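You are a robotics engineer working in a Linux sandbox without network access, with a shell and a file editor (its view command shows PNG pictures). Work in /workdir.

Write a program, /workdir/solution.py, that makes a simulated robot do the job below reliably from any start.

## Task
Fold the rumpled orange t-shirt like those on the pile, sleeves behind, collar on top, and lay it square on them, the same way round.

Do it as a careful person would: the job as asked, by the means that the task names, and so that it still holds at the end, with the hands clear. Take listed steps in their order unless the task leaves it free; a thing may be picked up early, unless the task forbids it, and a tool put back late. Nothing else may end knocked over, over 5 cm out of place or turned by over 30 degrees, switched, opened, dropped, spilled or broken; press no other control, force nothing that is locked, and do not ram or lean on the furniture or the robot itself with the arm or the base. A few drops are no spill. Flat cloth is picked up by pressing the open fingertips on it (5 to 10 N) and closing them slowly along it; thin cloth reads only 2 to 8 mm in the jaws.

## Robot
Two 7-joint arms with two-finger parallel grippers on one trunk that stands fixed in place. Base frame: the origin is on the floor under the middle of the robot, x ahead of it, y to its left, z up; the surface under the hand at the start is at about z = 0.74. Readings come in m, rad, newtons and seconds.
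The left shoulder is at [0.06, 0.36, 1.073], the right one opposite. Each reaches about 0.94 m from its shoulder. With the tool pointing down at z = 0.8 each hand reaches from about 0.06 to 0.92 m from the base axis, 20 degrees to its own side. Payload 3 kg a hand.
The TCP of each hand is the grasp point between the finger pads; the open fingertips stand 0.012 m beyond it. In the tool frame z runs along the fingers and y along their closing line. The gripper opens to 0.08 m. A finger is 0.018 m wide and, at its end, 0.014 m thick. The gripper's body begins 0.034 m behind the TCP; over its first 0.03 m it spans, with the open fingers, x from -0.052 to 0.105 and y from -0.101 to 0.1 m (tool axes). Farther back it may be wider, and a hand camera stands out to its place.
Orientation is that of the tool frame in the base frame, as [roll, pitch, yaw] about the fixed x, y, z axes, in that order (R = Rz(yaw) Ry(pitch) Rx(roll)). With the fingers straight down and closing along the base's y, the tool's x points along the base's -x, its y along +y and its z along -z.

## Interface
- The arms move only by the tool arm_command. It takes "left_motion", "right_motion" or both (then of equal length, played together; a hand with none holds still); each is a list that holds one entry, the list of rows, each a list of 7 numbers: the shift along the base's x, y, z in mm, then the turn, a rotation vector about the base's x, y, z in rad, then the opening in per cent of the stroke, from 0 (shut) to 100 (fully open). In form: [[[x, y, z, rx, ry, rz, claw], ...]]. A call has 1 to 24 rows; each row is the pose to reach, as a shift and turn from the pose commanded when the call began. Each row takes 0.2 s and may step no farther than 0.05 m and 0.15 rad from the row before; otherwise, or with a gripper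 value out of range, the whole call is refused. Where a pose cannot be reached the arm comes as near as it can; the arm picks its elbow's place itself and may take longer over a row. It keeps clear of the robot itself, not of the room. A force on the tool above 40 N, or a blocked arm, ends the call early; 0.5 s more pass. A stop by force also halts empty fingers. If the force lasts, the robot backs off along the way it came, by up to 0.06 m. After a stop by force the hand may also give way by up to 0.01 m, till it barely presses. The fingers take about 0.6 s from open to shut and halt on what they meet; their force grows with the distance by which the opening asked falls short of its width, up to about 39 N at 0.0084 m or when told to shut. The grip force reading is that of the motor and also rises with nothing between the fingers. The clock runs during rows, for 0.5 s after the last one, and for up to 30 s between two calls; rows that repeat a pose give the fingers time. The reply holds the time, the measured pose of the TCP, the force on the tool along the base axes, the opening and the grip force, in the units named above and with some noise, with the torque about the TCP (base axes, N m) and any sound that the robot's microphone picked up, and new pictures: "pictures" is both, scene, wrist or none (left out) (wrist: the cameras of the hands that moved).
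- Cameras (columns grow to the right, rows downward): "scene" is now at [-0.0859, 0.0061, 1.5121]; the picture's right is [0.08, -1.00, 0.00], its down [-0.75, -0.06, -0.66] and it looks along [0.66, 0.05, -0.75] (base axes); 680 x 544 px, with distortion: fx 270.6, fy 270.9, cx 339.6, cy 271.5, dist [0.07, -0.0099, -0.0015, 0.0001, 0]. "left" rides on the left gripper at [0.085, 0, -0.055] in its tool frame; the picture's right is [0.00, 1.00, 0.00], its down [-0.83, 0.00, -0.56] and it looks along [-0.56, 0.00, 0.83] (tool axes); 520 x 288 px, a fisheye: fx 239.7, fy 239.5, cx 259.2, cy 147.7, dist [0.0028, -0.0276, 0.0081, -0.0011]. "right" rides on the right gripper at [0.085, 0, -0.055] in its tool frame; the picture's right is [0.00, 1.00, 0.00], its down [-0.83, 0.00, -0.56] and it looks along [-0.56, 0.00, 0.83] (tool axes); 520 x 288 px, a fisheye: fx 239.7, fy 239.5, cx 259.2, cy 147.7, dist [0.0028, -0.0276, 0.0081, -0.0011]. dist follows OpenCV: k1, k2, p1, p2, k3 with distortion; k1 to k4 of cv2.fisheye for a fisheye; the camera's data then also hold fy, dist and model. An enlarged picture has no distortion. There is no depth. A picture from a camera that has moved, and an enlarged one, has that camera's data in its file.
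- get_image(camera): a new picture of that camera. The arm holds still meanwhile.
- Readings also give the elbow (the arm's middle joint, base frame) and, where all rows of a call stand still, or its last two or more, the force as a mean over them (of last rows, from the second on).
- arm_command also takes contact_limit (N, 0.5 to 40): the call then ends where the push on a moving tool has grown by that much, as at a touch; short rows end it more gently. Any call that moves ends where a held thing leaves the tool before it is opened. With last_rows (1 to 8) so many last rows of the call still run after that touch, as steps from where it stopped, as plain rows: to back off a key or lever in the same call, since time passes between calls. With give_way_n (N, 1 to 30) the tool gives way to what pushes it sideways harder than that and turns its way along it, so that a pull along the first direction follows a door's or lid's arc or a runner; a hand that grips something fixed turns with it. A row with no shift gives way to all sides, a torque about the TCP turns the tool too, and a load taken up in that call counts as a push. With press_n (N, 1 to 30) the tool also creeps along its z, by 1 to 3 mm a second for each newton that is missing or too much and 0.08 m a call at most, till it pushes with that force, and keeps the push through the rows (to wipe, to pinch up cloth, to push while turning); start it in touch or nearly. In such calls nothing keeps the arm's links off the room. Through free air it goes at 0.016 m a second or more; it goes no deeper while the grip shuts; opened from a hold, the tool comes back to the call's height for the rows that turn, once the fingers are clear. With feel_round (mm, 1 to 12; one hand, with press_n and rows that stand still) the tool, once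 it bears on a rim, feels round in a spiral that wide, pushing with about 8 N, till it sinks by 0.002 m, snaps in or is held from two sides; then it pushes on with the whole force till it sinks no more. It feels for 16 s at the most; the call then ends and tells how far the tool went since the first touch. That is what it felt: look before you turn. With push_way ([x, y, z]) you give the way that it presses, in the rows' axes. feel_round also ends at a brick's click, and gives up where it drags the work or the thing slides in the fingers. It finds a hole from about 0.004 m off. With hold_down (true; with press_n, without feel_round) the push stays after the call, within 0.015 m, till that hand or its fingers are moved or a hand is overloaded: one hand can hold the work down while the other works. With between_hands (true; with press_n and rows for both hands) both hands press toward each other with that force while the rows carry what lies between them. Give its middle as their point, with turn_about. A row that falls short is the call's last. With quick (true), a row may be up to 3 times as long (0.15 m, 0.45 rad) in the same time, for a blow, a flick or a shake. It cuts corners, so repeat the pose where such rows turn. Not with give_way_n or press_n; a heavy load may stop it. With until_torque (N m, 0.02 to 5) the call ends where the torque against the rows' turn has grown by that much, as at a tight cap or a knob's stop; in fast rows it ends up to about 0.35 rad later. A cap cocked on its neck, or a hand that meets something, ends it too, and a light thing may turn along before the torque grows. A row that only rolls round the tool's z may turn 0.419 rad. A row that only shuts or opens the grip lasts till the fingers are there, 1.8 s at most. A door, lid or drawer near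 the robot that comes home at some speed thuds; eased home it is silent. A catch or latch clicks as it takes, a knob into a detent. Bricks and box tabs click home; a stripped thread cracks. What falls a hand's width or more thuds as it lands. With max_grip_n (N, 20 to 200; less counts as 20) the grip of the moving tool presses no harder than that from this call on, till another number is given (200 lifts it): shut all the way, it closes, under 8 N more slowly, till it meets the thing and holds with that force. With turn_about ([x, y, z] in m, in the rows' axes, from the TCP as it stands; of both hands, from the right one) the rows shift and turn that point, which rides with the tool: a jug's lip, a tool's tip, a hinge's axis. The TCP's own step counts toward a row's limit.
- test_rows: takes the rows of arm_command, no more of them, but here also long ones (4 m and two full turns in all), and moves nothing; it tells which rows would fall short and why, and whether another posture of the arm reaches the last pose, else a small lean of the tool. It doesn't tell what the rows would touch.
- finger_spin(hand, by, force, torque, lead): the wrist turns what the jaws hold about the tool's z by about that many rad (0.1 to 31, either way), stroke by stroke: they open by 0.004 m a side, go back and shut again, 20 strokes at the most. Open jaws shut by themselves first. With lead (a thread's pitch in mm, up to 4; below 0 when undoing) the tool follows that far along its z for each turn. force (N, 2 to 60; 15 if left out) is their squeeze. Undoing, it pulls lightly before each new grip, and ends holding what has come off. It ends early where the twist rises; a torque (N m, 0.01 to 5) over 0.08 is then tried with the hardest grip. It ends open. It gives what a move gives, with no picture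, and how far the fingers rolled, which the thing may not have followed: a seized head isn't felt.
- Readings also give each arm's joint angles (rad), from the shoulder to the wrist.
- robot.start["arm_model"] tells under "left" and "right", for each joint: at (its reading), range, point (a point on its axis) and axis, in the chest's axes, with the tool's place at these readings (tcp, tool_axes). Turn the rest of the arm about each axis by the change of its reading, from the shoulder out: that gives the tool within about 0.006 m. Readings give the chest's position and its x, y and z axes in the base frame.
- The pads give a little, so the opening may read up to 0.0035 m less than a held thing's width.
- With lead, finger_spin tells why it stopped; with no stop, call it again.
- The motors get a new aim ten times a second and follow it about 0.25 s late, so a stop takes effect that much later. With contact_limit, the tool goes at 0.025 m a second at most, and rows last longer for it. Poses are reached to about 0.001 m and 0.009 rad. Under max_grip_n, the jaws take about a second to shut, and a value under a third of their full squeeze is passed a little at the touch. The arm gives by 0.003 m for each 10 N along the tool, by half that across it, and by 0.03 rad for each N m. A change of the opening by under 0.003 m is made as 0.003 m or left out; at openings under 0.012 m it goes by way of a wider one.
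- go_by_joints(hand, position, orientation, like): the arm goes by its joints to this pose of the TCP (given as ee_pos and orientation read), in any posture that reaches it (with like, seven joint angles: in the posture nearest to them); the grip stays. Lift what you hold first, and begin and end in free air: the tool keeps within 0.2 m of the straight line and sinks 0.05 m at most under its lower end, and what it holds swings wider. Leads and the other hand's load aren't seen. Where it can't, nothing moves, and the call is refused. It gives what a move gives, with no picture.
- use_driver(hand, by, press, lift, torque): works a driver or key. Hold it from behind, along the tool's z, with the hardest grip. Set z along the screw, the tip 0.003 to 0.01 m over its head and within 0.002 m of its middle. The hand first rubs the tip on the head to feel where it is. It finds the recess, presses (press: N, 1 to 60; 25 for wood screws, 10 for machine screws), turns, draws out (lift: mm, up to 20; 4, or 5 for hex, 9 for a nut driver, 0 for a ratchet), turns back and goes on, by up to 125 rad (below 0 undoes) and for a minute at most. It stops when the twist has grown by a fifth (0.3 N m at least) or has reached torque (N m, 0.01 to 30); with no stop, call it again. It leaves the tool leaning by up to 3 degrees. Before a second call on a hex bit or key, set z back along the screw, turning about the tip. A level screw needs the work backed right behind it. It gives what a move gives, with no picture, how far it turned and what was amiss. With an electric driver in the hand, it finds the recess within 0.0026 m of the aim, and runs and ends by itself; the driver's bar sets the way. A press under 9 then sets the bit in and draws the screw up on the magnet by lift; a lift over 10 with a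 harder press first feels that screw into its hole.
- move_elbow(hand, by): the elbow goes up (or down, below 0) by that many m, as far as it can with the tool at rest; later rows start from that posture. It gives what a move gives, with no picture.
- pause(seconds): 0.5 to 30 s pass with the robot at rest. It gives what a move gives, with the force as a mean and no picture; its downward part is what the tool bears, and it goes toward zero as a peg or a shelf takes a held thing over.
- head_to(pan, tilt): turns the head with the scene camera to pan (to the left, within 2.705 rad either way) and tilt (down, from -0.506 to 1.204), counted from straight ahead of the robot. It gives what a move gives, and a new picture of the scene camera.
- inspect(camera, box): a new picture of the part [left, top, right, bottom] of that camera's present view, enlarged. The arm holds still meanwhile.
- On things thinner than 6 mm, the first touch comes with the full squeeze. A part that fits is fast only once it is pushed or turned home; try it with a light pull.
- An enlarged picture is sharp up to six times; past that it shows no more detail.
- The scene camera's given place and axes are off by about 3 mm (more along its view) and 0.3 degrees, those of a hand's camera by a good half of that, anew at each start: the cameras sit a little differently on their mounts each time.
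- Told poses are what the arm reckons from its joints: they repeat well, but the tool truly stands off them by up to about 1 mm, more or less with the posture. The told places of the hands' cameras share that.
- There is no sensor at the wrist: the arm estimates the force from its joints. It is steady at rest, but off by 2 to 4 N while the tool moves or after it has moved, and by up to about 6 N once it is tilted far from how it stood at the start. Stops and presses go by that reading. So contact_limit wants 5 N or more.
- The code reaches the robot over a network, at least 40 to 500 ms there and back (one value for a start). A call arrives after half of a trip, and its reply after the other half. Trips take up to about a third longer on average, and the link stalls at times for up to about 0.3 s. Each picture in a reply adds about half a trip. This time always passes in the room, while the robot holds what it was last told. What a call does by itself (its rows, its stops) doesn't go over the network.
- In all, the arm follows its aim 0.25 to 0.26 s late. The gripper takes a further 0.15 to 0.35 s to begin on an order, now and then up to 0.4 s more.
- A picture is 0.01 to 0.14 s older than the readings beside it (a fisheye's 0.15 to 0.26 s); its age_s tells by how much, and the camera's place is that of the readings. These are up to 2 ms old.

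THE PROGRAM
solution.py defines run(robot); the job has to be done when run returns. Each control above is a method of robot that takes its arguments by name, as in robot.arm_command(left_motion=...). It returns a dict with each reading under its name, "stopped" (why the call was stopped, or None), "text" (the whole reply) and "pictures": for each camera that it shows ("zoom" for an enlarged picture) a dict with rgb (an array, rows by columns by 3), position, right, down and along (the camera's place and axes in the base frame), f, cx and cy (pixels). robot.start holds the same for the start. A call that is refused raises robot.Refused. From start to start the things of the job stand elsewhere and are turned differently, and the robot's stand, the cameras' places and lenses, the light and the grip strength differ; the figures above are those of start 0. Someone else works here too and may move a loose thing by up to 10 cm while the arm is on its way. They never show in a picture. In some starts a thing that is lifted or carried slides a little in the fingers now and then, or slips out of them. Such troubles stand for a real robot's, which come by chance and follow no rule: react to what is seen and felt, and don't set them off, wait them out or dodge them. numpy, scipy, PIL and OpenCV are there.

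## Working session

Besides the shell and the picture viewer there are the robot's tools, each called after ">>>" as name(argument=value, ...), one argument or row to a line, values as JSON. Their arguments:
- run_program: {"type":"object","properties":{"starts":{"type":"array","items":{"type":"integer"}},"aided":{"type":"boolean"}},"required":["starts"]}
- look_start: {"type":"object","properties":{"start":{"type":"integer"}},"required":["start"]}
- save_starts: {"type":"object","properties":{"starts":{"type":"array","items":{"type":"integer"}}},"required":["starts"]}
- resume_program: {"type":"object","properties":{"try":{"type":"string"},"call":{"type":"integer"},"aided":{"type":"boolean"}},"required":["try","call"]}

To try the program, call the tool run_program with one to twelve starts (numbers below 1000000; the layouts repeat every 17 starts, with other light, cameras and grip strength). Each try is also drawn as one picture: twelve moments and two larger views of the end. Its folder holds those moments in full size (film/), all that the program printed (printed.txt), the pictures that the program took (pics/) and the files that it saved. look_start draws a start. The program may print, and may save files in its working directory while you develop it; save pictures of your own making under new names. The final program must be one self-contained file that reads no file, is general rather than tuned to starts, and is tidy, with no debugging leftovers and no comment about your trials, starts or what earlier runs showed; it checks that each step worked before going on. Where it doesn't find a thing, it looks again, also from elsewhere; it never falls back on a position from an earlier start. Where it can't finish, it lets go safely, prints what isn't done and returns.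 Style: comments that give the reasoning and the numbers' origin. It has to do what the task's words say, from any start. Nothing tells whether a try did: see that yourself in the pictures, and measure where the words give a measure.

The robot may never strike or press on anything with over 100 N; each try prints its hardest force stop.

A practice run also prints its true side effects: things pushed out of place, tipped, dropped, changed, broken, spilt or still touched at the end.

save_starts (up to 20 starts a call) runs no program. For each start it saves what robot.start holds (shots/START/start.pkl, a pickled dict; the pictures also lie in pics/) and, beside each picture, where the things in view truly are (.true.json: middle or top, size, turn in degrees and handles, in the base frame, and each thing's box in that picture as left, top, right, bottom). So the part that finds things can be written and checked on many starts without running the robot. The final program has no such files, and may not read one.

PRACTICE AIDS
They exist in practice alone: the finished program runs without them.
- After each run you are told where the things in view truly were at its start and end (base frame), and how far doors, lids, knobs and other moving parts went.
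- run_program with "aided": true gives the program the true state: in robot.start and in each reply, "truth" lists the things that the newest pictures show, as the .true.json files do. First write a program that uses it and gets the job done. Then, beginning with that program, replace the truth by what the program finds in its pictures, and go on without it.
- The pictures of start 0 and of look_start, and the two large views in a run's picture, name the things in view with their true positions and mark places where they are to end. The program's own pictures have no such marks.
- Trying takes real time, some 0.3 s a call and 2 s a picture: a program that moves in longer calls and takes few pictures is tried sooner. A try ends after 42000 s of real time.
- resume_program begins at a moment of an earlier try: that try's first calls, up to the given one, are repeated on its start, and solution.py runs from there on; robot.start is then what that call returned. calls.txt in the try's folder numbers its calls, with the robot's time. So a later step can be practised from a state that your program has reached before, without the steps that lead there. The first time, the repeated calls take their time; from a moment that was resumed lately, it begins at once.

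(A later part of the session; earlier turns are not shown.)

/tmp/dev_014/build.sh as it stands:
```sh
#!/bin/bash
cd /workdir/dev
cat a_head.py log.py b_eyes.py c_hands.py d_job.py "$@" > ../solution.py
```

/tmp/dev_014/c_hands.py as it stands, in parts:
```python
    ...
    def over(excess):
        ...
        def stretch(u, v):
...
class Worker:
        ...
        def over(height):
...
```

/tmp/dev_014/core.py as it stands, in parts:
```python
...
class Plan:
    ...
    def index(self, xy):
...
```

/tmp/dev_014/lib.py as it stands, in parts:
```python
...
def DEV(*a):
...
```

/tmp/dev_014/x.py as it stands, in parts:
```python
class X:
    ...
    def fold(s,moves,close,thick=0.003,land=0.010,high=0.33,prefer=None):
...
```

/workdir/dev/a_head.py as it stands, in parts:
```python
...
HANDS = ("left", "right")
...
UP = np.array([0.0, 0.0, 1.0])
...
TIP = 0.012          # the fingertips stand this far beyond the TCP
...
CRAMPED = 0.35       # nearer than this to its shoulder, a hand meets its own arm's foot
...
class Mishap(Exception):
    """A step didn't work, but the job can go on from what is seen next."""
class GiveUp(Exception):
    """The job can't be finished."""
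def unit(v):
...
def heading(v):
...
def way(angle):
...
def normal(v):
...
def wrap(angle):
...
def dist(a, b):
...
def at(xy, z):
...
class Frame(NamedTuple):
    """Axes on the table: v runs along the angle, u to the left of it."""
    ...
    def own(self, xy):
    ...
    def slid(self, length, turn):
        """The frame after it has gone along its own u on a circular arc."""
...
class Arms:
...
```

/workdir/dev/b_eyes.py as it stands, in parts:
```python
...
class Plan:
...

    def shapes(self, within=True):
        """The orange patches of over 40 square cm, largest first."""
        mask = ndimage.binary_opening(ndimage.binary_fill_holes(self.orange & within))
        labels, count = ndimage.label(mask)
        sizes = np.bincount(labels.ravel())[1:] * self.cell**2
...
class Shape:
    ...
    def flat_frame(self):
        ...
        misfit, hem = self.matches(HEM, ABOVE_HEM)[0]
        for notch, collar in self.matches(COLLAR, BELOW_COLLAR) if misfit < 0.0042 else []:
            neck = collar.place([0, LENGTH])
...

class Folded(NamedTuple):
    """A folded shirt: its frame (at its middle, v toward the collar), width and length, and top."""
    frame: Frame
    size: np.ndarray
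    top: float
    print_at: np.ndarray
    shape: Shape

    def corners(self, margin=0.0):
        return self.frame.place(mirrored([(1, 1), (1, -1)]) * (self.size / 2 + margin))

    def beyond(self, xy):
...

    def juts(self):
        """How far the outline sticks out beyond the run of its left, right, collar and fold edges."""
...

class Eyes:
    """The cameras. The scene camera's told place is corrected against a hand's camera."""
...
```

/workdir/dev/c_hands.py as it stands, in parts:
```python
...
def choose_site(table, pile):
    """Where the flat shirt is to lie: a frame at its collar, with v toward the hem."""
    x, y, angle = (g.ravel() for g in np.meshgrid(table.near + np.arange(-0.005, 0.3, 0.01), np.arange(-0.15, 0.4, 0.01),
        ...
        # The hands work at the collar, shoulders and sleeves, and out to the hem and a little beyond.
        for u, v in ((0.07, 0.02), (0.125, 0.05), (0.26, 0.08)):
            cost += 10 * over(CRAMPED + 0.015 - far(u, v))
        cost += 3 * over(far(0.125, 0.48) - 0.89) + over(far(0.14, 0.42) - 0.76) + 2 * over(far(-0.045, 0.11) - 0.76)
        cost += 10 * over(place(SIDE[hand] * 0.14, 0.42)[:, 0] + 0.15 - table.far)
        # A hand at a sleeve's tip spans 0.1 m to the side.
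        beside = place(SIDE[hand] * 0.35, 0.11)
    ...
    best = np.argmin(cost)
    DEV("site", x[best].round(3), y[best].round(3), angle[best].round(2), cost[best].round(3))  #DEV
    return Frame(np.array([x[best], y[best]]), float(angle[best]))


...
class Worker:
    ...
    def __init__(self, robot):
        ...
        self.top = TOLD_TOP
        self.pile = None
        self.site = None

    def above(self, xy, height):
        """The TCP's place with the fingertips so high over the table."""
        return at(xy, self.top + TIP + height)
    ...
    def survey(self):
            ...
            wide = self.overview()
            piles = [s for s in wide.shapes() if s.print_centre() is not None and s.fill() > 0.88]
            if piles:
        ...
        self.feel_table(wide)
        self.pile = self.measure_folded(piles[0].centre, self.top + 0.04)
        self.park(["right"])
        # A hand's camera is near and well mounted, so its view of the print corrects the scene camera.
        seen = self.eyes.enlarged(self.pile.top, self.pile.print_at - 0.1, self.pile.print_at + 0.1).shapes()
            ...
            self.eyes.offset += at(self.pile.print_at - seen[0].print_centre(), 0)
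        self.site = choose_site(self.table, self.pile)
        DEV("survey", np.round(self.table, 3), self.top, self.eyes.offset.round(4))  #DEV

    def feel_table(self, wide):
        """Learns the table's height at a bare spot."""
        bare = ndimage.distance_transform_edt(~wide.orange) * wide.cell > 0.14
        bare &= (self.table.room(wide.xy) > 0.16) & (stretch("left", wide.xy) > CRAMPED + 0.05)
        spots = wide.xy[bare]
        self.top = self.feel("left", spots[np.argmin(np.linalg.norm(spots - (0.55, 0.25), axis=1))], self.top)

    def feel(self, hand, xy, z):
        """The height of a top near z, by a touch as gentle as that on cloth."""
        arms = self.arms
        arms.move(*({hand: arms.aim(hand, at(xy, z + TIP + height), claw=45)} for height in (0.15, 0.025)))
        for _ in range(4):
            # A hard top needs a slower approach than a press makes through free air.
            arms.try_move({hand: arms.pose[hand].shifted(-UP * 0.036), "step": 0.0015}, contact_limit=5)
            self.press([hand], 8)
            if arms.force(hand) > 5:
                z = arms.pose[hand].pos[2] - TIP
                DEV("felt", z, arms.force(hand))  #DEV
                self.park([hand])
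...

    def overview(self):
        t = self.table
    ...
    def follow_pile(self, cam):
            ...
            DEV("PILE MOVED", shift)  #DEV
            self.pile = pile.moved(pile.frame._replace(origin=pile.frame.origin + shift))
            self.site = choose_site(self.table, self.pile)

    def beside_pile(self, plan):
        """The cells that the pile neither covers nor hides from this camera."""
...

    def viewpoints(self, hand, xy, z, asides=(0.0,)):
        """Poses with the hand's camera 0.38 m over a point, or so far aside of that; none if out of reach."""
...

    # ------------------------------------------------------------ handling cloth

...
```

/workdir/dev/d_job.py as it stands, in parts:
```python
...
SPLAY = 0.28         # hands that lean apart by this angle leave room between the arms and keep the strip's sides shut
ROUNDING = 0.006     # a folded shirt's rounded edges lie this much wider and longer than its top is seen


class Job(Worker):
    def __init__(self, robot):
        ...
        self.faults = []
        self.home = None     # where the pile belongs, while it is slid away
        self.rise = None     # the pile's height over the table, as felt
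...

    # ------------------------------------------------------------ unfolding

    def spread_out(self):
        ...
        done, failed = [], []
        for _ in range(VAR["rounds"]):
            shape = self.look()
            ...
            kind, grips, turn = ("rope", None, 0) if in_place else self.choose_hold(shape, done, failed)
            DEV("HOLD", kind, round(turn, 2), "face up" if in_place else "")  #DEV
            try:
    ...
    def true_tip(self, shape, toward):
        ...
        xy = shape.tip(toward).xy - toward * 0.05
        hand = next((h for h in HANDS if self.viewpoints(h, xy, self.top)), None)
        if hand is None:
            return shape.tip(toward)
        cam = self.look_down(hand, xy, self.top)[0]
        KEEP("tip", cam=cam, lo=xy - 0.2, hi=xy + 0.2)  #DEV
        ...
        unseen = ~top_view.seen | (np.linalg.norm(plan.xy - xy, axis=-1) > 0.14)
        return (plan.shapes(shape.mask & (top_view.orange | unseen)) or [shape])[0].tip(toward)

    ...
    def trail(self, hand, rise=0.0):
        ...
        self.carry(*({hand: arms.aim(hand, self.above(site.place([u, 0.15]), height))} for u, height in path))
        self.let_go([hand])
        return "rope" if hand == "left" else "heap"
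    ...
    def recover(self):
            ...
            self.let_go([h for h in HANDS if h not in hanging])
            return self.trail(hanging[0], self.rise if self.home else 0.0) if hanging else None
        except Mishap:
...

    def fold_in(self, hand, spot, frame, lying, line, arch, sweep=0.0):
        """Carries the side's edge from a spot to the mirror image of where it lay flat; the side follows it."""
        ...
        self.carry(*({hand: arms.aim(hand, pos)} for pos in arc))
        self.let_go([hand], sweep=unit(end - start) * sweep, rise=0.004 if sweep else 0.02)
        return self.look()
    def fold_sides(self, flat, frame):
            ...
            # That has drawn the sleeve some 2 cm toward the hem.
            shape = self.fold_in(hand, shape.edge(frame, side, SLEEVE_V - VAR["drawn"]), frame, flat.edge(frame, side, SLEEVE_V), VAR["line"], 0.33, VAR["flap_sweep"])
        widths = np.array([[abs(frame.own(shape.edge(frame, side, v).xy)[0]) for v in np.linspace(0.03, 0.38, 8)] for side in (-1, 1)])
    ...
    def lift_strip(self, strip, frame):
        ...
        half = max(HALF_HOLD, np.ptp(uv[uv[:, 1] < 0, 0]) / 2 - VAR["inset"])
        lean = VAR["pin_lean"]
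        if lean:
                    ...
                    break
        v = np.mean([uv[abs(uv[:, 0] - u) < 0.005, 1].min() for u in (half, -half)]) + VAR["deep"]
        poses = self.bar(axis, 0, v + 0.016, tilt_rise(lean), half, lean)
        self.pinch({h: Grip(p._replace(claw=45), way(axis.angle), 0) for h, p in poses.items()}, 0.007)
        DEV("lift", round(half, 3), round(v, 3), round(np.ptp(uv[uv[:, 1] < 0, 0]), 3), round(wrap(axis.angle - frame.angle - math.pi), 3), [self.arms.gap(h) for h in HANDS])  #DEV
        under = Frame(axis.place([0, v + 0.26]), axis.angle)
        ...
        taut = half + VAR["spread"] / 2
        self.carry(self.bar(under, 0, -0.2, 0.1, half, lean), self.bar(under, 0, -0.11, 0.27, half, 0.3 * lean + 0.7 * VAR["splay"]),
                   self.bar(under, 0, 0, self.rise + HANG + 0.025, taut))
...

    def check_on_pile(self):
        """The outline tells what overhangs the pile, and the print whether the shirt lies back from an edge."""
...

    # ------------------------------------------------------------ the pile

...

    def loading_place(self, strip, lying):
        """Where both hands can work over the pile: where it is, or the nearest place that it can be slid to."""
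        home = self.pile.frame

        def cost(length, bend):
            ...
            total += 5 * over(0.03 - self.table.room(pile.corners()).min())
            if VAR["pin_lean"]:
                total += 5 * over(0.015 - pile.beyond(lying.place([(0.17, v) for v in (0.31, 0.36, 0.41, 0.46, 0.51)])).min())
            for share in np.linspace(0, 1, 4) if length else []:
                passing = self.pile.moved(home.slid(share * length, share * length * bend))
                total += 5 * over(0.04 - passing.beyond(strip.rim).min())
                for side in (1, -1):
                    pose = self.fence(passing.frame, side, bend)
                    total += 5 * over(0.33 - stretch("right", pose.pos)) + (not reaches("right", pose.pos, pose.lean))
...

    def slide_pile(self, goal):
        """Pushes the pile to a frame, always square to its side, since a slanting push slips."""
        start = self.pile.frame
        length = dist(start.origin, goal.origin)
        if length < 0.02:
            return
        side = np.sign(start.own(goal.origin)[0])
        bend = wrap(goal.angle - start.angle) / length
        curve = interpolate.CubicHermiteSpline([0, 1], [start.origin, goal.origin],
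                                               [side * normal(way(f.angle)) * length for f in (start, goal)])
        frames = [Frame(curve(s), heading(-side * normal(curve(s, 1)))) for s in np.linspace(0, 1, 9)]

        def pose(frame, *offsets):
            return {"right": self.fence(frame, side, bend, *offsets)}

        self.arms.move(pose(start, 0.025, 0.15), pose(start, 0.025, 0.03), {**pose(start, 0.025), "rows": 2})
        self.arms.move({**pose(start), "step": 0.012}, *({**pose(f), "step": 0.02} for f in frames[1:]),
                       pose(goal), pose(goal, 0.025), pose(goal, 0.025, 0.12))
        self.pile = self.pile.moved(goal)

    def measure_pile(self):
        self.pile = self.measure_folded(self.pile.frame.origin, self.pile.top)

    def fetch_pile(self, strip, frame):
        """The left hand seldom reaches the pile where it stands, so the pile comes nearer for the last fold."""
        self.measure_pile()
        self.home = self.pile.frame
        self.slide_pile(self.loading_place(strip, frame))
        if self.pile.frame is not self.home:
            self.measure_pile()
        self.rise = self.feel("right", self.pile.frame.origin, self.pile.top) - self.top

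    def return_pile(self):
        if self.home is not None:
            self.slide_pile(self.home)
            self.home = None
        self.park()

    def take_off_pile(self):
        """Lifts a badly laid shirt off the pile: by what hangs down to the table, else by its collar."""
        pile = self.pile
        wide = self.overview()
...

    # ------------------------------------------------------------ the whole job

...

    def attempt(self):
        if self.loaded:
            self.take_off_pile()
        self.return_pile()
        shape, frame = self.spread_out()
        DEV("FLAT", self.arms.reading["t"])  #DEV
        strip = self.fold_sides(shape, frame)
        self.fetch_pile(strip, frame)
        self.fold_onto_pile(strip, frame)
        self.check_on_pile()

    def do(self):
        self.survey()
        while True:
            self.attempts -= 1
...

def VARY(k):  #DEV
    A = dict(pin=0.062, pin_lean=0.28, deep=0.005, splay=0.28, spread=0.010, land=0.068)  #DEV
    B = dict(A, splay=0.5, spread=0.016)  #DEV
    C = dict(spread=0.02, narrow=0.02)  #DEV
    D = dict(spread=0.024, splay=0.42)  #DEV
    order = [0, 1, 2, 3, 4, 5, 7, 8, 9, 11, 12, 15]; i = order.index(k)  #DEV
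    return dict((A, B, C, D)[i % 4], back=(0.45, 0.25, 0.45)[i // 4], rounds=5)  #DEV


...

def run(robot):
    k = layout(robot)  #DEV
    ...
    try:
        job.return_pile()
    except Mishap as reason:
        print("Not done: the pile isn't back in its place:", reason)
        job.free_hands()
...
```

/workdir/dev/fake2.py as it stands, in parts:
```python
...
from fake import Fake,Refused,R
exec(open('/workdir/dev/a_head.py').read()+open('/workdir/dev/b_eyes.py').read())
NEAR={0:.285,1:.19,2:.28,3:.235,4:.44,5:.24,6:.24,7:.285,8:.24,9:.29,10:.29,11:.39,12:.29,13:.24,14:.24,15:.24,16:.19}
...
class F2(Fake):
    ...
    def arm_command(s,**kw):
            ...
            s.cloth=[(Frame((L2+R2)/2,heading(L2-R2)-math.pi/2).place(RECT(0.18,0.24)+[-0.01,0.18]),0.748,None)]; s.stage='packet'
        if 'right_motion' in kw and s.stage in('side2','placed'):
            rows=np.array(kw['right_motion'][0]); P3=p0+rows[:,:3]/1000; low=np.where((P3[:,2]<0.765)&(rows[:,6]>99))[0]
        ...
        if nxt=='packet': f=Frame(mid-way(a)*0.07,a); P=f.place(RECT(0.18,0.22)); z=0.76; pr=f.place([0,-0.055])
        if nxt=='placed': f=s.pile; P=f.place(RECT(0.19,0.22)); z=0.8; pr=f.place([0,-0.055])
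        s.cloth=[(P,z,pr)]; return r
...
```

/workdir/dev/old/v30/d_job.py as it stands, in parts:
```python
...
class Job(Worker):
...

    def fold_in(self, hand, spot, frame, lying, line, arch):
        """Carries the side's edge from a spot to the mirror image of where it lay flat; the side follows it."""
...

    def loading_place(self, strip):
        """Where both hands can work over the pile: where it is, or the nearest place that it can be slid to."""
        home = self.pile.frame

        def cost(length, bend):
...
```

```bash
cd /workdir; python3 - <<'EOF'
import re
def sub(path, old, new):
    s=open(path).read(); assert s.count(old)==1,(path,old[:60],s.count(old)); open(path,'w').write(s.replace(old,new))
def between(path, a, b, new):
    s=open(path).read(); i=s.index(a); j=s.index(b,i); open(path,'w').write(s[:i]+new+s[j:])
B,C,D='dev/b_eyes.py','dev/c_hands.py','dev/d_job.py'

# ---- eyes
sub(B,"for notch, collar in self.matches(COLLAR, BELOW_COLLAR) if misfit < 0.0042 else []:",
      "# A corner that lies folded under makes the hem's misfit about 4 mm.\n        for notch, collar in self.matches(COLLAR, BELOW_COLLAR) if misfit < 0.0032 else []:")
between(B,"class Folded(NamedTuple):","    def corners(self, margin",'''class Folded(NamedTuple):
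    """A folded shirt seen from above: its frame (at its middle, v toward the collar), width and length,
    top, print, outline, and how strongly its chest is shaded."""
    frame: Frame
    size: np.ndarray
    top: float
    print_at: np.ndarray
    rim: np.ndarray
    shading: float

''')
between(B,"    def juts(self):","class Eyes:",'''    def sticking_out(self, laid):
        """The outline of a shirt laid on this one, in this one's axes, and how far each point sticks out at a side.

        Both have the same colour, so an edge that lies back from the pile's can't be seen;
        the shift of the print gives an idea of it.
        """
        uv = self.frame.own(laid.rim)
        shift = self.frame.own(laid.print_at)[0] - self.frame.own(self.print_at)[0]
        overhang = abs(uv[:, 0]) - self.size[0] / 2
        return uv, np.where(overhang > 0.003, overhang - np.sign(uv[:, 0]) * shift / 2, 0)


''')
sub(B,'''    def shapes(self, within=True):
        """The orange patches of over 40 square cm, largest first."""
        mask = ndimage.binary_opening(ndimage.binary_fill_holes(self.orange & within))
''','''    def shading(self):
        """How much lighter or darker the cloth is than its surroundings, as a share; NaN off the cloth."""
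        cloth = ndimage.binary_erosion(self.orange, iterations=3)
        light = np.log(self.rgb[..., 0] + 10.0) * cloth
        # Creases are about 1 cm wide: wider than the grain, narrower than the changes of the light.
        fine, coarse = (ndimage.gaussian_filter(light, width / self.cell)
                        / (ndimage.gaussian_filter(cloth * 1.0, width / self.cell) + 1e-6) for width in (0.002, 0.009))
        return np.where(cloth, fine - coarse, np.nan)

    def shapes(self, within=True):
        """The orange patches of over 40 square cm, largest first."""
        return self.outlines(self.orange & within)

    def outlines(self, mask):
        mask = ndimage.binary_opening(ndimage.binary_fill_holes(mask))
''')

# ---- hands
sub(C,'''"""Where the flat shirt is to lie: a frame at its collar, with v toward the hem."""''','''"""Where the flat shirt is to lie, as a frame at its collar with v toward the hem, and that place's cost."""''')
sub(C,'''        for u, v in ((0.07, 0.02), (0.125, 0.05), (0.26, 0.08)):
            cost += 10 * over(CRAMPED + 0.015 - far(u, v))
''','''        for u, v in ((0.07, 0.02), (0.125, 0.05), (0.26, 0.08)):
            cost += 10 * over(CRAMPED + 0.015 - far(u, v))
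        # Near its sixth joint's end, an arm that holds the shoulders swings its elbow aside.
        cost += 2 * over(CRAMPED + 0.04 - far(0.08, 0.03))
''')
sub(C,'''    DEV("site", x[best].round(3), y[best].round(3), angle[best].round(2), cost[best].round(3))  #DEV
    return Frame(np.array([x[best], y[best]]), float(angle[best]))
''','''    return Frame(np.array([x[best], y[best]]), float(angle[best])), cost[best]
''')
sub(C,'''        self.pile = None
        self.site = None
''','''        self.pile = None
        self.home = None     # the frame where the pile belongs
        self.siding = None   # the frame where the pile waits while the shirt is spread out
        self.site = None
''')
sub(C,"s.fill() > 0.88]","s.fill() > 0.92]")
sub(C,'''        self.pile = self.measure_folded(piles[0].centre, self.top + 0.04)
        self.park(["right"])
''','''        self.pile = self.measure_folded(piles[0].box()[0], self.top + 0.04)
        self.park(["right"])
''')
sub(C,'''        self.site = choose_site(self.table, self.pile)
        DEV("survey", np.round(self.table, 3), self.top, self.eyes.offset.round(4))  #DEV
''','''        self.home = self.pile.frame
        self.plan_room()
        DEV("survey", np.round(self.table, 3), self.top, self.eyes.offset.round(4))  #DEV

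    def plan_room(self):
        """Chooses the site. The pile makes way to the right only where the site would else be much worse."""
        plans = []
        for length in (0.0, 0.1, 0.14, 0.18):
            pile = self.pile.moved(self.home.slid(-length, 0))
            site, cost = choose_site(self.table, pile)
            cost += (length > 0) * (0.06 + 0.1 * length + 10 * over(0.03 - self.table.room(pile.corners()).min()))
            plans.append((cost, pile.frame, site))
        DEV("plans", [(round(float(c), 3), s.origin.round(2).tolist(), round(s.angle, 1)) for c, _, s in plans])  #DEV
        _, self.siding, self.site = min(plans, key=lambda plan: plan[0])
''')
between(C,"    def feel_table(self, wide):","    def overview(self):",'''    def feel_table(self, wide):
        """Learns the table's height at a bare spot, by a touch as gentle as that on cloth."""
        arms = self.arms
        bare = ndimage.distance_transform_edt(~wide.orange) * wide.cell > 0.14
        bare &= (self.table.room(wide.xy) > 0.16) & (stretch("left", wide.xy) > CRAMPED + 0.05)
        spots = wide.xy[bare]
        xy = spots[np.argmin(np.linalg.norm(spots - (0.55, 0.25), axis=1))]
        arms.move(*({"left": arms.aim("left", self.above(xy, height), claw=45)} for height in (0.15, 0.025)))
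        for _ in range(4):
            # A hard top needs a slower approach than a press makes through free air.
            arms.try_move({"left": arms.pose["left"].shifted(-UP * 0.036), "step": 0.0015}, contact_limit=5)
            self.press(["left"], 8)
            if arms.force("left") > 5:
                self.top = arms.pose["left"].pos[2] - TIP
                return self.park(["left"])
        raise GiveUp("the hand feels no table")

''')
sub(C,'''            self.pile = pile.moved(pile.frame._replace(origin=pile.frame.origin + shift))
            self.site = choose_site(self.table, self.pile)
''','''            self.pile = pile.moved(pile.frame._replace(origin=pile.frame.origin + shift))
            self.home = self.home._replace(origin=self.home.origin + shift)
            self.plan_room()
''')
between(C,"    def viewpoints(self","    # ------------------------------------------------------------ handling cloth",'''    def viewpoints(self, hand, places, z):
        """Poses with the hand's camera 0.38 m over each place, or as nearly as it reaches; none if it doesn't."""
        now = self.arms.pose[hand].yaw
        options = [(math.inf, [])]
        for yaw in now + np.arange(-3.6, 3.7, 0.2):
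            for slant in (0.0, 0.2, 0.4):
                # The part of the view that the fingers leave free looks 0.42 rad off the tool's axis.
                pose = Pose(np.zeros(3), yaw, -way(yaw) * (0.42 - slant), 100)
                back = at(way(yaw) * 0.38 * math.tan(slant), 0) + pose.rotation().apply([0.085, 0, -0.055])
                poses = [pose.shifted(at(xy, z + 0.38) - back) for xy in places]
                if all(reaches(hand, p.pos, p.lean) and wrist_room(hand, p.pos, yaw) > 0.3 and self.table.clears(p)
                       and stretch(hand, p.pos) > CRAMPED for p in poses):
                    # The view is wide along the jaws' line, so the places should lie along that.
                    options.append((abs(yaw - now) + 10 * slant + 15 * abs(way(yaw) @ (places[0] - places[-1])), poses))
        return min(options, key=lambda o: o[0])[1]

    def look_down(self, hand, places, z):
        poses = self.viewpoints(hand, places, z)
        if not poses:
            raise Mishap("a hand's camera can't be brought over the cloth")
        if dist(self.arms.pose[hand].pos, poses[-1].pos) < dist(self.arms.pose[hand].pos, poses[0].pos):
            poses.reverse()
        cams = []
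        for pose in poses:
            # The repeated pose lets the arm settle, since the picture is older than the reading.
            self.arms.move({hand: pose}, {hand: pose})
            cams.append(self.eyes.take(hand))
        return cams

    def measure_folded(self, near, top):
        """Measures a folded shirt near a frame from over each of its sides, where height doesn't shift that side."""
        xy = near.origin
        cams = self.look_down("right", near.place([(0.095, 0), (-0.095, 0)]), top)
        KEEP("folded", cam=cams[0], cams=cams, lo=xy - 0.2, hi=xy + 0.2)  #DEV

        def nearest(shapes):
            shape = min(shapes, key=lambda s: dist(s.centre, xy), default=None)
            if shape is None or shape.print_centre() is None:
                raise Mishap("no print shows on top of the folded shirt")
            return shape

        # The print's parallax gives the height.
        eyes = np.array([cam["position"] for cam in cams])
        rays = [nearest(Plan(cam, top, xy - 0.2, xy + 0.2).shapes()).print_centre() - cam["position"][:2] for cam in cams]
        base = (eyes[1] - eyes[0])[:2]
        top = eyes[:, 2].mean() - base @ (rays[0] - rays[1]) / dist(*rays)**2 * (eyes[:, 2].mean() - top)
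        plans = [Plan(cam, top, xy - 0.2, xy + 0.2) for cam in cams]
        first_half = (plans[0].xy - xy) @ base < 0
        shape = nearest(plans[0].outlines(np.where(first_half, plans[0].orange, plans[1].orange)))
        frame, _ = shape.box()
        # The print lies toward the fold, so the collar is at the other end.
        print_at = shape.print_centre()
        turns = wrap(frame.angle + np.arange(4) * math.pi / 2)
        frame = frame._replace(angle=float(min(turns, key=lambda a: way(a) @ (print_at - frame.origin))))
        chest = (abs(frame.own(plans[0].xy)) < 0.073).all(-1)
        shading = float(np.nanstd([plan.shading()[chest] for plan in plans]))
        size = np.ptp(frame.own(shape.rim), axis=0)
        DEV("folded", frame.origin.round(3), round(math.degrees(frame.angle), 1), size.round(3), "top", round(top, 3), "print", frame.own(print_at).round(3), "fill", round(shape.fill(), 3), "shading", round(shading, 3), _PILE[0])  #DEV
        return Folded(frame, size, float(top), print_at, shape.rim, shading)

''')

# ---- job
sub(D,"ROUNDING = 0.006     # a folded shirt's rounded edges lie this much wider and longer than its top is seen\n","ROUNDING = 0.003     # the pile's rounded sides lie this much farther out than they are seen\n")
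between(D,"        self.home = None     # where the pile belongs, while","    # ------------------------------------------------------------ unfolding",'''        self.rounds = VAR["rounds"]
        self.loaded = False  # whether the shirt may lie on the pile

    @property
    def rise(self):
        """The pile's height over the table."""
        return self.pile.top - self.top

''')
between(D,'        for _ in range(VAR["rounds"]):','            DEV("HOLD"','''        while self.rounds > 0:
            shape = self.look()
            room = self.make_room(shape)
            flat = shape.flat_frame()
            in_place = room and flat is not None and self.at_site(flat)
            if in_place and shape.print_centre() is None:
                return shape, flat
            self.rounds -= 1
            kind, grips, turn = self.choose_hold(shape, done, failed) if room and not in_place else ("rope", None, 0)
''')
sub(D,"hand = next((h for h in HANDS if self.viewpoints(h, xy, self.top)), None)","hand = next((h for h in HANDS if self.viewpoints(h, [xy], self.top)), None)")
sub(D,"cam = self.look_down(hand, xy, self.top)[0]","cam = self.look_down(hand, [xy], self.top)[0]")
sub(D,"return (plan.shapes(shape.mask & (top_view.orange | unseen)) or [shape])[0].tip(toward)","return (plan.shapes(shape.mask & (top_view.orange | unseen)) or [shape])[0].tip(toward)")
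sub(D,"self.rise if self.home else 0.0","self.rise if self.loaded else 0.0")
sub(D,"line, arch, sweep=0.0):","line, arch):")
sub(D,"self.let_go([hand], sweep=unit(end - start) * sweep, rise=0.004 if sweep else 0.02)","self.let_go([hand])")
sub(D,', 0.33, VAR["flap_sweep"])',', 0.33)')
between(D,'        lean = VAR["pin_lean"]','        DEV("lift"','''        v = np.mean([uv[abs(uv[:, 0] - u) < 0.005, 1].min() for u in (half, -half)])
        poses = self.bar(axis, 0, v + 0.016, 0, half, 0)
        self.pinch({h: Grip(p._replace(claw=45), way(axis.angle), 0) for h, p in poses.items()}, 0.007)
''')
sub(D,'self.bar(under, 0, -0.2, 0.1, half, lean), self.bar(under, 0, -0.11, 0.27, half, 0.3 * lean + 0.7 * VAR["splay"])','self.bar(under, 0, -0.2, 0.1, half, 0), self.bar(under, 0, -0.11, 0.27, half, 0.7 * VAR["splay"])')
between(D,"    def check_on_pile(self):","    # ------------------------------------------------------------ the pile",'''    def tuck(self, uv):
        """Pushes a bit of cloth that hangs over the pile's side up and in between the shirt's layers."""
        hand = "left" if uv[0] > 0 else "right"
        edge = self.pile.size[0] / 2 + ROUNDING
        outside = max(abs(uv[0]), edge) + 0.014

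        def pose(u, height):
            # The splayed fingers' inner edge stands 12 mm inward of the TCP.
            return {hand: self.bar(self.pile.frame, 0, uv[1], self.rise + height, u + 0.012)[hand]._replace(claw=15)}

        self.arms.move(pose(outside, 0.13), pose(outside, 0.03), {**pose(outside, -0.012), "rows": 2},
                       *({**pose(edge + u, height), "step": 0.008} for u, height in ((0.004, -0.01), (0.002, 0.003), (-0.006, 0.005))),
                       {**pose(edge - 0.006, 0.005), "rows": 2}, {**pose(outside, 0.005), "step": 0.015}, pose(outside, 0.13))
        return hand

    def check_on_pile(self):
        """Tucks in what sticks out, and judges the shirt by its outline, its print and its shading."""
        pile = self.pile
        for tucks_left in (2, 1, 0):
            c = pile.frame.origin; KEEP("endraw", cam=self.eyes.enlarged(0.79, c - 0.16, c + 0.16).cam)  #DEV
            laid = self.measure_folded(pile.frame, pile.top + 0.03)
            uv, out = pile.sticking_out(laid)
            shift = pile.frame.own(laid.print_at) - pile.frame.own(pile.print_at)
            DEV("laid", "low", uv.min(0).round(3), "high", uv.max(0).round(3), "shift", shift.round(3), "top", round(laid.top - pile.top, 3), "out", out.max().round(3), uv[np.argmax(out)].round(3), "shading", round(laid.shading, 3), round(pile.shading, 3))  #DEV
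            REL(self, "laid")  #DEV
            # Pleats and a rolled collar shade the chest 1.5 to 2.3 times as strongly as the pile's; smooth cloth up to 1.3 times.
            smooth = laid.shading < 1.42 * pile.shading
            if out.max() < VAR["tuck_at"] or not tucks_left or not (smooth or VAR["tuck_all"] or self.attempts == 0):
                break
            todo = out.copy()
            while todo.max() > 0.007:
                worst = uv[np.argmax(todo)]
                DEV("TUCK", worst.round(3), todo.max().round(3))  #DEV
                self.park([self.tuck(worst)])
                # The two fingers span 4 cm.
                todo[np.linalg.norm(uv - worst, axis=1) < 0.04] = 0
        self.require(laid.top > pile.top + 0.008, "the shirt doesn't lie on the pile")
        self.require(pile.beyond(laid.rim).max() < 0.022 and abs(shift).max() < 0.021, "the shirt doesn't lie square on the pile")
        self.require(smooth, "the shirt's chest or collar isn't smooth")
        self.require(out.max() < 0.013, "something sticks out at the shirt's side")

''')
sub(D,'''    def loading_place(self, strip, lying):
        """Where both hands can work over the pile: where it is, or the nearest place that it can be slid to."""
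        home = self.pile.frame
''','''    def loading_place(self, strip):
        """Where both hands can work over the pile: at its home, or the nearest place that it can be slid to."""
        home = self.home
''')
between(D,'            if VAR["pin_lean"]:','            for share in','')
sub(D,"np.linspace(0, 1, 4) if length else []:","np.linspace(0, 1, 4):")
sub(D,'''                for side in (1, -1):
                    pose = self.fence''','''                for side in (1, -1) if length else ():
                    pose = self.fence''')
between(D,"    def slide_pile(self, goal):","    # ------------------------------------------------------------ the whole job",'''    def slide_pile(self, goal):
        """Pushes the pile to a frame, always square to its side, since a slanting push slips; then measures it."""
        start = self.pile.frame
        length = dist(start.origin, goal.origin)
        if abs(start.own(goal.origin)[0]) < 0.025:
            return
        side = np.sign(start.own(goal.origin)[0])
        bend = wrap(goal.angle - start.angle) / length
        curve = interpolate.CubicHermiteSpline([0, 1], [start.origin, goal.origin],
                                               [side * normal(way(f.angle)) * length for f in (start, goal)])
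        frames = [Frame(curve(s), heading(-side * normal(curve(s, 1)))) for s in np.linspace(0, 1, 9)]

        def pose(frame, *offsets):
            return {"right": self.fence(frame, side, bend, *offsets)}

        self.arms.move(pose(start, 0.025, 0.15), pose(start, 0.025, 0.03), {**pose(start, 0.025), "rows": 2})
        self.arms.move({**pose(start), "step": 0.012}, *({**pose(f), "step": 0.02} for f in frames[1:]),
                       pose(goal), pose(goal, 0.025), pose(goal, 0.025, 0.12))
        self.pile = self.pile.moved(goal)
        self.measure_pile()

    def measure_pile(self):
        """Takes the pile's place anew; a shirt that lies on it would falsify its size and height."""
        seen = self.measure_folded(self.pile.frame, self.pile.top)
        self.pile = self.pile.moved(seen.frame) if self.loaded else seen
        self.park(["right"])

    def make_room(self, shape):
        """Slides the pile to its siding, unless the shirt lies in the way; tells whether it is there."""
        off = self.pile.frame.own(self.siding.origin)[0]
        if off > -0.035:
            return True
        if min(pile.beyond(shape.rim).min() for pile in (self.pile, self.pile.moved(self.siding))) < 0.06:
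            return False
        self.slide_pile(self.siding)
        return True

    def fetch_pile(self, strip):
        """The left hand seldom reaches the pile where it stands, so the pile comes nearer for the last fold."""
        self.measure_pile()
        self.slide_pile(self.loading_place(strip))

    def return_pile(self):
        for _ in range(2):
            self.slide_pile(self.home)
        self.park()
        # A thing counts as out of place from 5 cm or 30 degrees on.
        if dist(self.pile.frame.origin, self.home.origin) > 0.045 or abs(wrap(self.pile.frame.angle - self.home.angle)) > 0.45:
            raise Mishap("it didn't follow the hand")

    def take_off_pile(self):
        """Lifts a badly laid shirt off the pile: by what hangs down to the table, else by its chest."""
        pile = self.pile
        self.park()
        wide = self.overview()
        fallen = [shape for shape in wide.shapes(self.beside_pile(wide)) if shape.area > 0.015]
        if fallen:
            self.lay_rope(fallen[0].tip(unit(fallen[0].centre - pile.frame.origin)), 0.001)
        else:
            self.lay_rope(Spot(pile.frame.place([0, 0.06]), -way(pile.frame.angle), False), self.rise)
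        self.loaded = False
        self.measure_pile()

''')
between(D,"    def attempt(self):","    def do(self):",'''    def attempt(self):
        if self.site is None:
            self.survey()
        if self.loaded:
            self.take_off_pile()
        shape, frame = self.spread_out()
        DEV("FLAT", self.arms.reading["t"])  #DEV
        strip = self.fold_sides(shape, frame)
        self.fetch_pile(strip)
        self.fold_onto_pile(strip, frame)
        self.check_on_pile()

''')
sub(D,"        self.survey()\n        while True:","        while True:")
between(D,"def VARY(k):","def run(robot):",'''def VARY(k):  #DEV
    return {}  #DEV


VAR.update(rounds=14, attempts=2, hem_v=0.045, hem_line=0.089, line=0.093, drawn=0.022, inset=0.022, spread=0.02, splay=0.28, narrow=0.02, back=0.45, hem=0.087, land=0.07, rise=0.02, near=0.29, wrist=0, tuck_at=0.009, tuck_all=1)  #DEV


''')
sub(D,'''    try:
        job.return_pile()
''','''    try:
        if job.home is not None:
            job.return_pile()
''')
EOF
cat > dev/t5.py <<'EOF'
import sys; sys.path.insert(0,'/workdir/dev')
from lib import *
import lib,types
for k,(x,y,a) in PILES.items():
    j=Job.__new__(Job); j.top=.74; j.table=Table(NEAR[k],NEAR[k]+.7,-.7,.7)
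    f=Frame(np.array([x,y]),math.radians(a)); j.pile=Folded(f,np.array([.183,.213]),.775,f.place([0,-.056]),None,0); j.home=f
    lib.VERBOSE='-v' in sys.argv; j.plan_room(); site=j.site; lib.VERBOSE=False
    c=site.place(np.array([(.095,0),(.095,.44),(-.095,.44),(-.095,0),(.095,0)]))
    st=types.SimpleNamespace(rim=sampled(c))
    g=j.loading_place(st); j.pile=j.pile.moved(g)
    print(k,'siding',round(dist(j.siding.origin,f.origin),2),'site',site.origin.round(2),round(site.angle,1),'pin',stretch('left',site.place([.078,.035])).round(3),'slide',round(dist(g.origin,f.origin),2),'turn',round(g.angle-f.angle,2),'to',g.origin.round(2),round(g.angle,2),'far',stretch('left',g.place([.074,.085])).round(3),'near',stretch('right',g.place([-.074,-.12])).round(3),'gap',j.pile.beyond(st.rim).min().round(3))
EOF
python3 dev/t5.py -v
```

```text
plans [(0.042, [0.35, 0.05], -0.0), (0.112, [0.35, 0.05], -0.0), (0.224, [0.35, 0.05], -0.0), (0.567, [0.35, 0.05], -0.0)]
0 siding 0.0 site [0.35 0.05] -0.0 pin 0.399 slide 0.1 turn 0.0 to [ 0.48 -0.34] 0.56 far 0.746 near 0.37 gap 0.12
plans [(0.363, [0.32, 0.08], -0.1), (0.323, [0.32, 0.02], -0.0), (0.327, [0.32, 0.02], -0.0), (0.331, [0.32, 0.02], -0.0)]
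1 siding 0.1 site [0.32 0.02] -0.0 pin 0.398 slide 0.0 turn 0.0 to [ 0.41 -0.37] 0.58 far 0.733 near 0.323 gap 0.121
plans [(0.042, [0.34, 0.05], -0.0), (0.423, [0.34, 0.05], -0.0), (0.773, [0.34, 0.05], -0.0), (1.124, [0.34, 0.05], -0.0)]
2 siding 0.0 site [0.34 0.05] -0.0 pin 0.395 slide 0.23 turn 1.08 to [ 0.58 -0.25] 0.56 far 0.748 near 0.456 gap 0.055
plans [(0.057, [0.36, 0.07], -0.0), (0.112, [0.35, 0.05], -0.0), (0.116, [0.35, 0.05], -0.0), (0.222, [0.35, 0.05], -0.0)]
3 siding 0.0 site [0.36 0.07] -0.0 pin 0.396 slide 0.08 turn 0.36 to [ 0.46 -0.31] 0.12 far 0.755 near 0.289 gap 0.166
plans [(0.201, [0.44, 0.01], -0.0), (0.271, [0.44, 0.01], -0.0), (0.275, [0.44, 0.01], -0.0), (0.602, [0.44, 0.01], -0.0)]
4 siding 0.0 site [0.44 0.01] -0.0 pin 0.492 slide 0.16 turn 0.32 to [ 0.64 -0.27] 0.6 far 0.798 near 0.522 gap 0.036
plans [(0.042, [0.34, 0.05], -0.0), (0.681, [0.34, 0.05], -0.0), (1.053, [0.34, 0.05], -0.0), (1.425, [0.34, 0.05], -0.0)]
5 siding 0.0 site [0.34 0.05] -0.0 pin 0.395 slide 0.23 turn 0.96 to [ 0.57 -0.28] 0.56 far 0.757 near 0.447 gap 0.074
plans [(0.179, [0.36, 0.23], -0.6), (0.222, [0.36, 0.12], -0.1), (0.181, [0.36, 0.08], -0.0), (0.145, [0.36, 0.08], -0.0)]
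6 siding 0.18 site [0.36 0.08] -0.0 pin 0.395 slide 0.0 turn 0.0 to [ 0.46 -0.2 ] -0.16 far 0.705 near 0.296 gap 0.072
plans [(0.054, [0.36, 0.09], -0.1), (0.119, [0.34, 0.04], -0.0), (0.123, [0.34, 0.04], -0.0), (0.127, [0.34, 0.04], -0.0)]
7 siding 0.0 site [0.36 0.09] -0.1 pin 0.395 slide 0.12 turn 0.48 to [ 0.65 -0.17] -0.1 far 0.826 near 0.486 gap 0.038
plans [(0.046, [0.34, 0.05], -0.0), (0.112, [0.34, 0.05], -0.0), (0.116, [0.34, 0.05], -0.0), (0.317, [0.34, 0.05], -0.0)]
8 siding 0.0 site [0.34 0.05] -0.0 pin 0.395 slide 0.14 turn 0.49 to [ 0.55 -0.27] 0.4 far 0.755 near 0.406 gap 0.08
plans [(0.042, [0.34, 0.05], -0.0), (0.112, [0.34, 0.05], -0.0), (0.219, [0.34, 0.05], -0.0), (0.618, [0.34, 0.05], -0.0)]
9 siding 0.0 site [0.34 0.05] -0.0 pin 0.395 slide 0.1 turn 0.4 to [ 0.46 -0.34] 0.24 far 0.76 near 0.308 gap 0.146
plans [(0.042, [0.34, 0.05], -0.0), (0.112, [0.34, 0.05], -0.0), (0.116, [0.34, 0.05], -0.0), (0.12, [0.34, 0.05], -0.0)]
10 siding 0.0 site [0.34 0.05] -0.0 pin 0.395 slide 0.14 turn 0.63 to [ 0.6  -0.22] 0.23 far 0.78 near 0.441 gap 0.055
plans [(0.096, [0.38, 0.06], -0.0), (0.166, [0.38, 0.06], -0.0), (0.214, [0.38, 0.06], -0.0), (0.616, [0.38, 0.06], -0.0)]
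11 siding 0.0 site [0.38 0.06] -0.0 pin 0.423 slide 0.18 turn 0.45 to [ 0.58 -0.26] 0.55 far 0.758 near 0.459 gap 0.07
plans [(0.089, [0.36, 0.13], -0.2), (0.123, [0.36, 0.09], -0.1), (0.116, [0.34, 0.05], -0.0), (0.12, [0.34, 0.05], -0.0)]
12 siding 0.0 site [0.36 0.13] -0.2 pin 0.389 slide 0.06 turn 0.06 to [ 0.53 -0.24] 0.01 far 0.76 near 0.35 gap 0.103
plans [(0.145, [0.36, 0.12], -0.1), (0.123, [0.36, 0.08], -0.1), (0.116, [0.34, 0.05], -0.0), (0.12, [0.34, 0.05], -0.0)]
13 siding 0.14 site [0.34 0.05] -0.0 pin 0.395 slide 0.0 turn 0.0 to [ 0.5  -0.28] 0.21 far 0.749 near 0.335 gap 0.109
plans [(0.09, [0.36, 0.08], -0.0), (0.112, [0.34, 0.05], -0.0), (0.18, [0.34, 0.05], -0.0), (0.353, [0.34, 0.05], -0.0)]
14 siding 0.0 site [0.36 0.08] -0.0 pin 0.395 slide 0.1 turn 0.35 to [ 0.48 -0.26] -0.09 far 0.756 near 0.3 gap 0.142
plans [(0.06, [0.36, 0.07], -0.0), (0.112, [0.34, 0.05], -0.0), (0.116, [0.34, 0.05], -0.0), (0.394, [0.34, 0.05], -0.0)]
15 siding 0.0 site [0.36 0.07] -0.0 pin 0.392 slide 0.12 turn 0.54 to [ 0.5  -0.29] 0.21 far 0.757 near 0.343 gap 0.128
plans [(0.268, [0.32, 0.02], -0.0), (0.323, [0.32, 0.02], -0.0), (0.522, [0.32, 0.02], -0.0), (0.787, [0.32, 0.02], -0.0)]
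16 siding 0.0 site [0.32 0.02] -0.0 pin 0.398 slide 0.2 turn 0.4 to [ 0.48 -0.24] -0.14 far 0.744 near 0.295 gap 0.054
```

```bash
cd /workdir; python3 - <<'EOF'
def sub(path, old, new):
    s=open(path).read(); assert s.count(old)==1,(path,old[:60],s.count(old)); open(path,'w').write(s.replace(old,new))
B,C,D='dev/b_eyes.py','dev/c_hands.py','dev/d_job.py'
sub(C,'''            cost += (length > 0) * (0.06 + 0.1 * length + 10 * over(0.03 - self.table.room(pile.corners()).min()))
''','''            if length:
                cost += 0.06 + 0.1 * length + 10 * over(0.03 - self.table.room(pile.corners()).min())
                cost += 10 * over(CRAMPED - stretch("right", self.home.place([pile.size[0] / 2, 0])))
''')
sub(D,'''        for _ in range(2):
            self.slide_pile(self.home)
        self.park()
''','''        self.slide_pile(self.home)
        self.slide_pile(self.pile.frame.slid(self.pile.frame.own(self.home.origin)[0], 0))
        self.park()
''')
sub(D,'''            todo = out.copy()
''','''            self.park()
            todo = out.copy()
''')
sub(D,'''                self.park([self.tuck(worst)])
                # The two fingers span 4 cm.
                todo[np.linalg.norm(uv - worst, axis=1) < 0.04] = 0
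''','''                self.tuck(worst)
                # The two fingers span 4 cm.
                todo[np.linalg.norm(uv - worst, axis=1) < 0.04] = 0
            self.park()
''')
sub(D,"pose(outside, 0.13))\n        return hand\n","pose(outside, 0.13))\n")
sub(D,'print("Not done: the pile isn\'t back in its place:", reason)','print("Not done: the pile may not be back in its place:", reason)')
sub('dev/fake2.py',"if 'right_motion' in kw and s.stage in('side2','placed'):","if 'right_motion' in kw:")
sub('dev/fake2.py',"P=f.place(RECT(0.19,0.22)); z=0.8","P=f.place(np.array([(.095,.11),(.095,.02),(.115,0),(.095,-.02),(.095,-.11),(-.095,-.11),(-.11,-.03),(-.11,.03),(-.095,.11)])); z=0.8")
EOF
dev/build.sh; python3 dev/t5.py | cut -c1-60 | head -3; cd dev; time python3 fake2.py 0 6 2>&1 | tail -50; grep -E "^(plans|folded|laid|TUCK|FAULT|RESTART|loading|NOT)" /tmp/fk/full6.txt | cut -c1-200
```

```text
0 siding 0.0 site [0.35 0.05] -0.0 pin 0.399 slide 0.1 turn 
1 siding 0.0 site [0.32 0.08] -0.1 pin 0.37 slide 0.0 turn 0
2 siding 0.0 site [0.34 0.05] -0.0 pin 0.395 slide 0.23 turn
===== 0
  stage rope 48.0
  stage diag 68.8
  stage nohem 91.0
  stage flat 111.9
  stage hem1 126.0
  stage side1 140.3
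  stage hem2 154.8
  stage side2 169.7
  slid Frame(origin=array([ 0.47898793, -0.34809684]), angle=0.5586473071242857)
  stage placed 219.6
  stage placed 321.5
Not done: the shirt isn't on the table
  slid Frame(origin=array([ 0.51854778, -0.41155904]), angle=0.5586473071242857)
===== 6
  slid Frame(origin=array([ 0.43725323, -0.36931728]), angle=-0.1578883015444923)
  stage rope 63.0
  stage diag 84.0
  stage nohem 106.4
  stage flat 127.3
  stage hem1 141.4
  stage side1 155.5
  stage hem2 170.2
  stage side2 185.5
  slid Frame(origin=array([ 0.4640711 , -0.20083465]), angle=-0.1578883015444923)
  stage placed 238.0
  stage placed 348.4
Not done: the shirt isn't on the table
folded [ 0.465 -0.196] -9.0 [0.191 0.231] top 0.782 print [ 0.    -0.059] fill 1.018 shading 0.0 [([0.465, -0.196], -99.0, 0), ([0.463, -0.198], -102.0, 0)]
plans [(0.167, [0.38, 0.25], -0.6), (0.208, [0.36, 0.16], -0.4), (0.172, [0.37, 0.1], -0.1), (0.136, [0.37, 0.1], -0.1)]
folded [ 0.437 -0.37 ] -9.0 [0.191 0.231] top 0.782 print [ 0.    -0.059] fill 1.018 shading 0.0 [([0.465, -0.196], -99.0, 0), ([0.463, -0.198], -102.0, 0)]
folded [ 0.437 -0.369] -9.0 [0.191 0.231] top 0.782 print [ 0.    -0.059] fill 1.017 shading 0.0 [([0.465, -0.196], -99.0, 0), ([0.463, -0.198], -102.0, 0)]
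loading 0.0 0.0 0.0 far 0.705
folded [ 0.464 -0.201] -9.1 [0.191 0.231] top 0.782 print [-0.    -0.059] fill 1.017 shading 0.0 [([0.465, -0.196], -99.0, 0), ([0.463, -0.198], -102.0, 0)]
folded [ 0.464 -0.2  ] -9.0 [0.223 0.222] top 0.8 print [-0.001 -0.055] fill 0.949 shading 0.0 [([0.465, -0.196], -99.0, 0), ([0.463, -0.198], -102.0, 0)]
laid low [-0.111 -0.111] high [0.113 0.111] shift [-0.     0.004] top 0.018 out 0.017 [ 0.113 -0.   ] shading 0.0 0.0
TUCK [ 0.113 -0.   ] 0.017
TUCK [-0.111 -0.015] 0.015
TUCK [-0.11   0.027] 0.014
TUCK [-0.106 -0.056] 0.01
TUCK [-0.104  0.068] 0.008
folded [ 0.464 -0.2  ] -9.0 [0.223 0.222] top 0.8 print [-0.001 -0.055] fill 0.949 shading 0.0 [([0.465, -0.196], -99.0, 0), ([0.463, -0.198], -102.0, 0)]
laid low [-0.111 -0.111] high [0.113 0.111] shift [-0.     0.004] top 0.018 out 0.017 [ 0.113 -0.   ] shading 0.0 0.0
TUCK [ 0.113 -0.   ] 0.017
TUCK [-0.111 -0.015] 0.015
TUCK [-0.11   0.027] 0.014
TUCK [-0.106 -0.056] 0.01
TUCK [-0.104  0.068] 0.008
folded [ 0.464 -0.2  ] -9.0 [0.223 0.222] top 0.8 print [-0.001 -0.055] fill 0.949 shading 0.0 [([0.465, -0.196], -99.0, 0), ([0.463, -0.198], -102.0, 0)]
laid low [-0.111 -0.111] high [0.113 0.111] shift [-0.     0.004] top 0.018 out 0.017 [ 0.113 -0.   ] shading 0.0 0.0
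FAULT something sticks out at the shirt's side
RESTART something sticks out at the shirt's side
folded [ 0.464 -0.2  ] -9.1 [0.223 0.222] top 0.8 print [-0.001 -0.055] fill 0.947 shading 0.0 [([0.465, -0.196], -99.0, 0), ([0.463, -0.198], -102.0, 0)]
NOT DONE the shirt isn't on the table
real	0m6.007s
user	0m5.:00s
sys	0m0.208s
```

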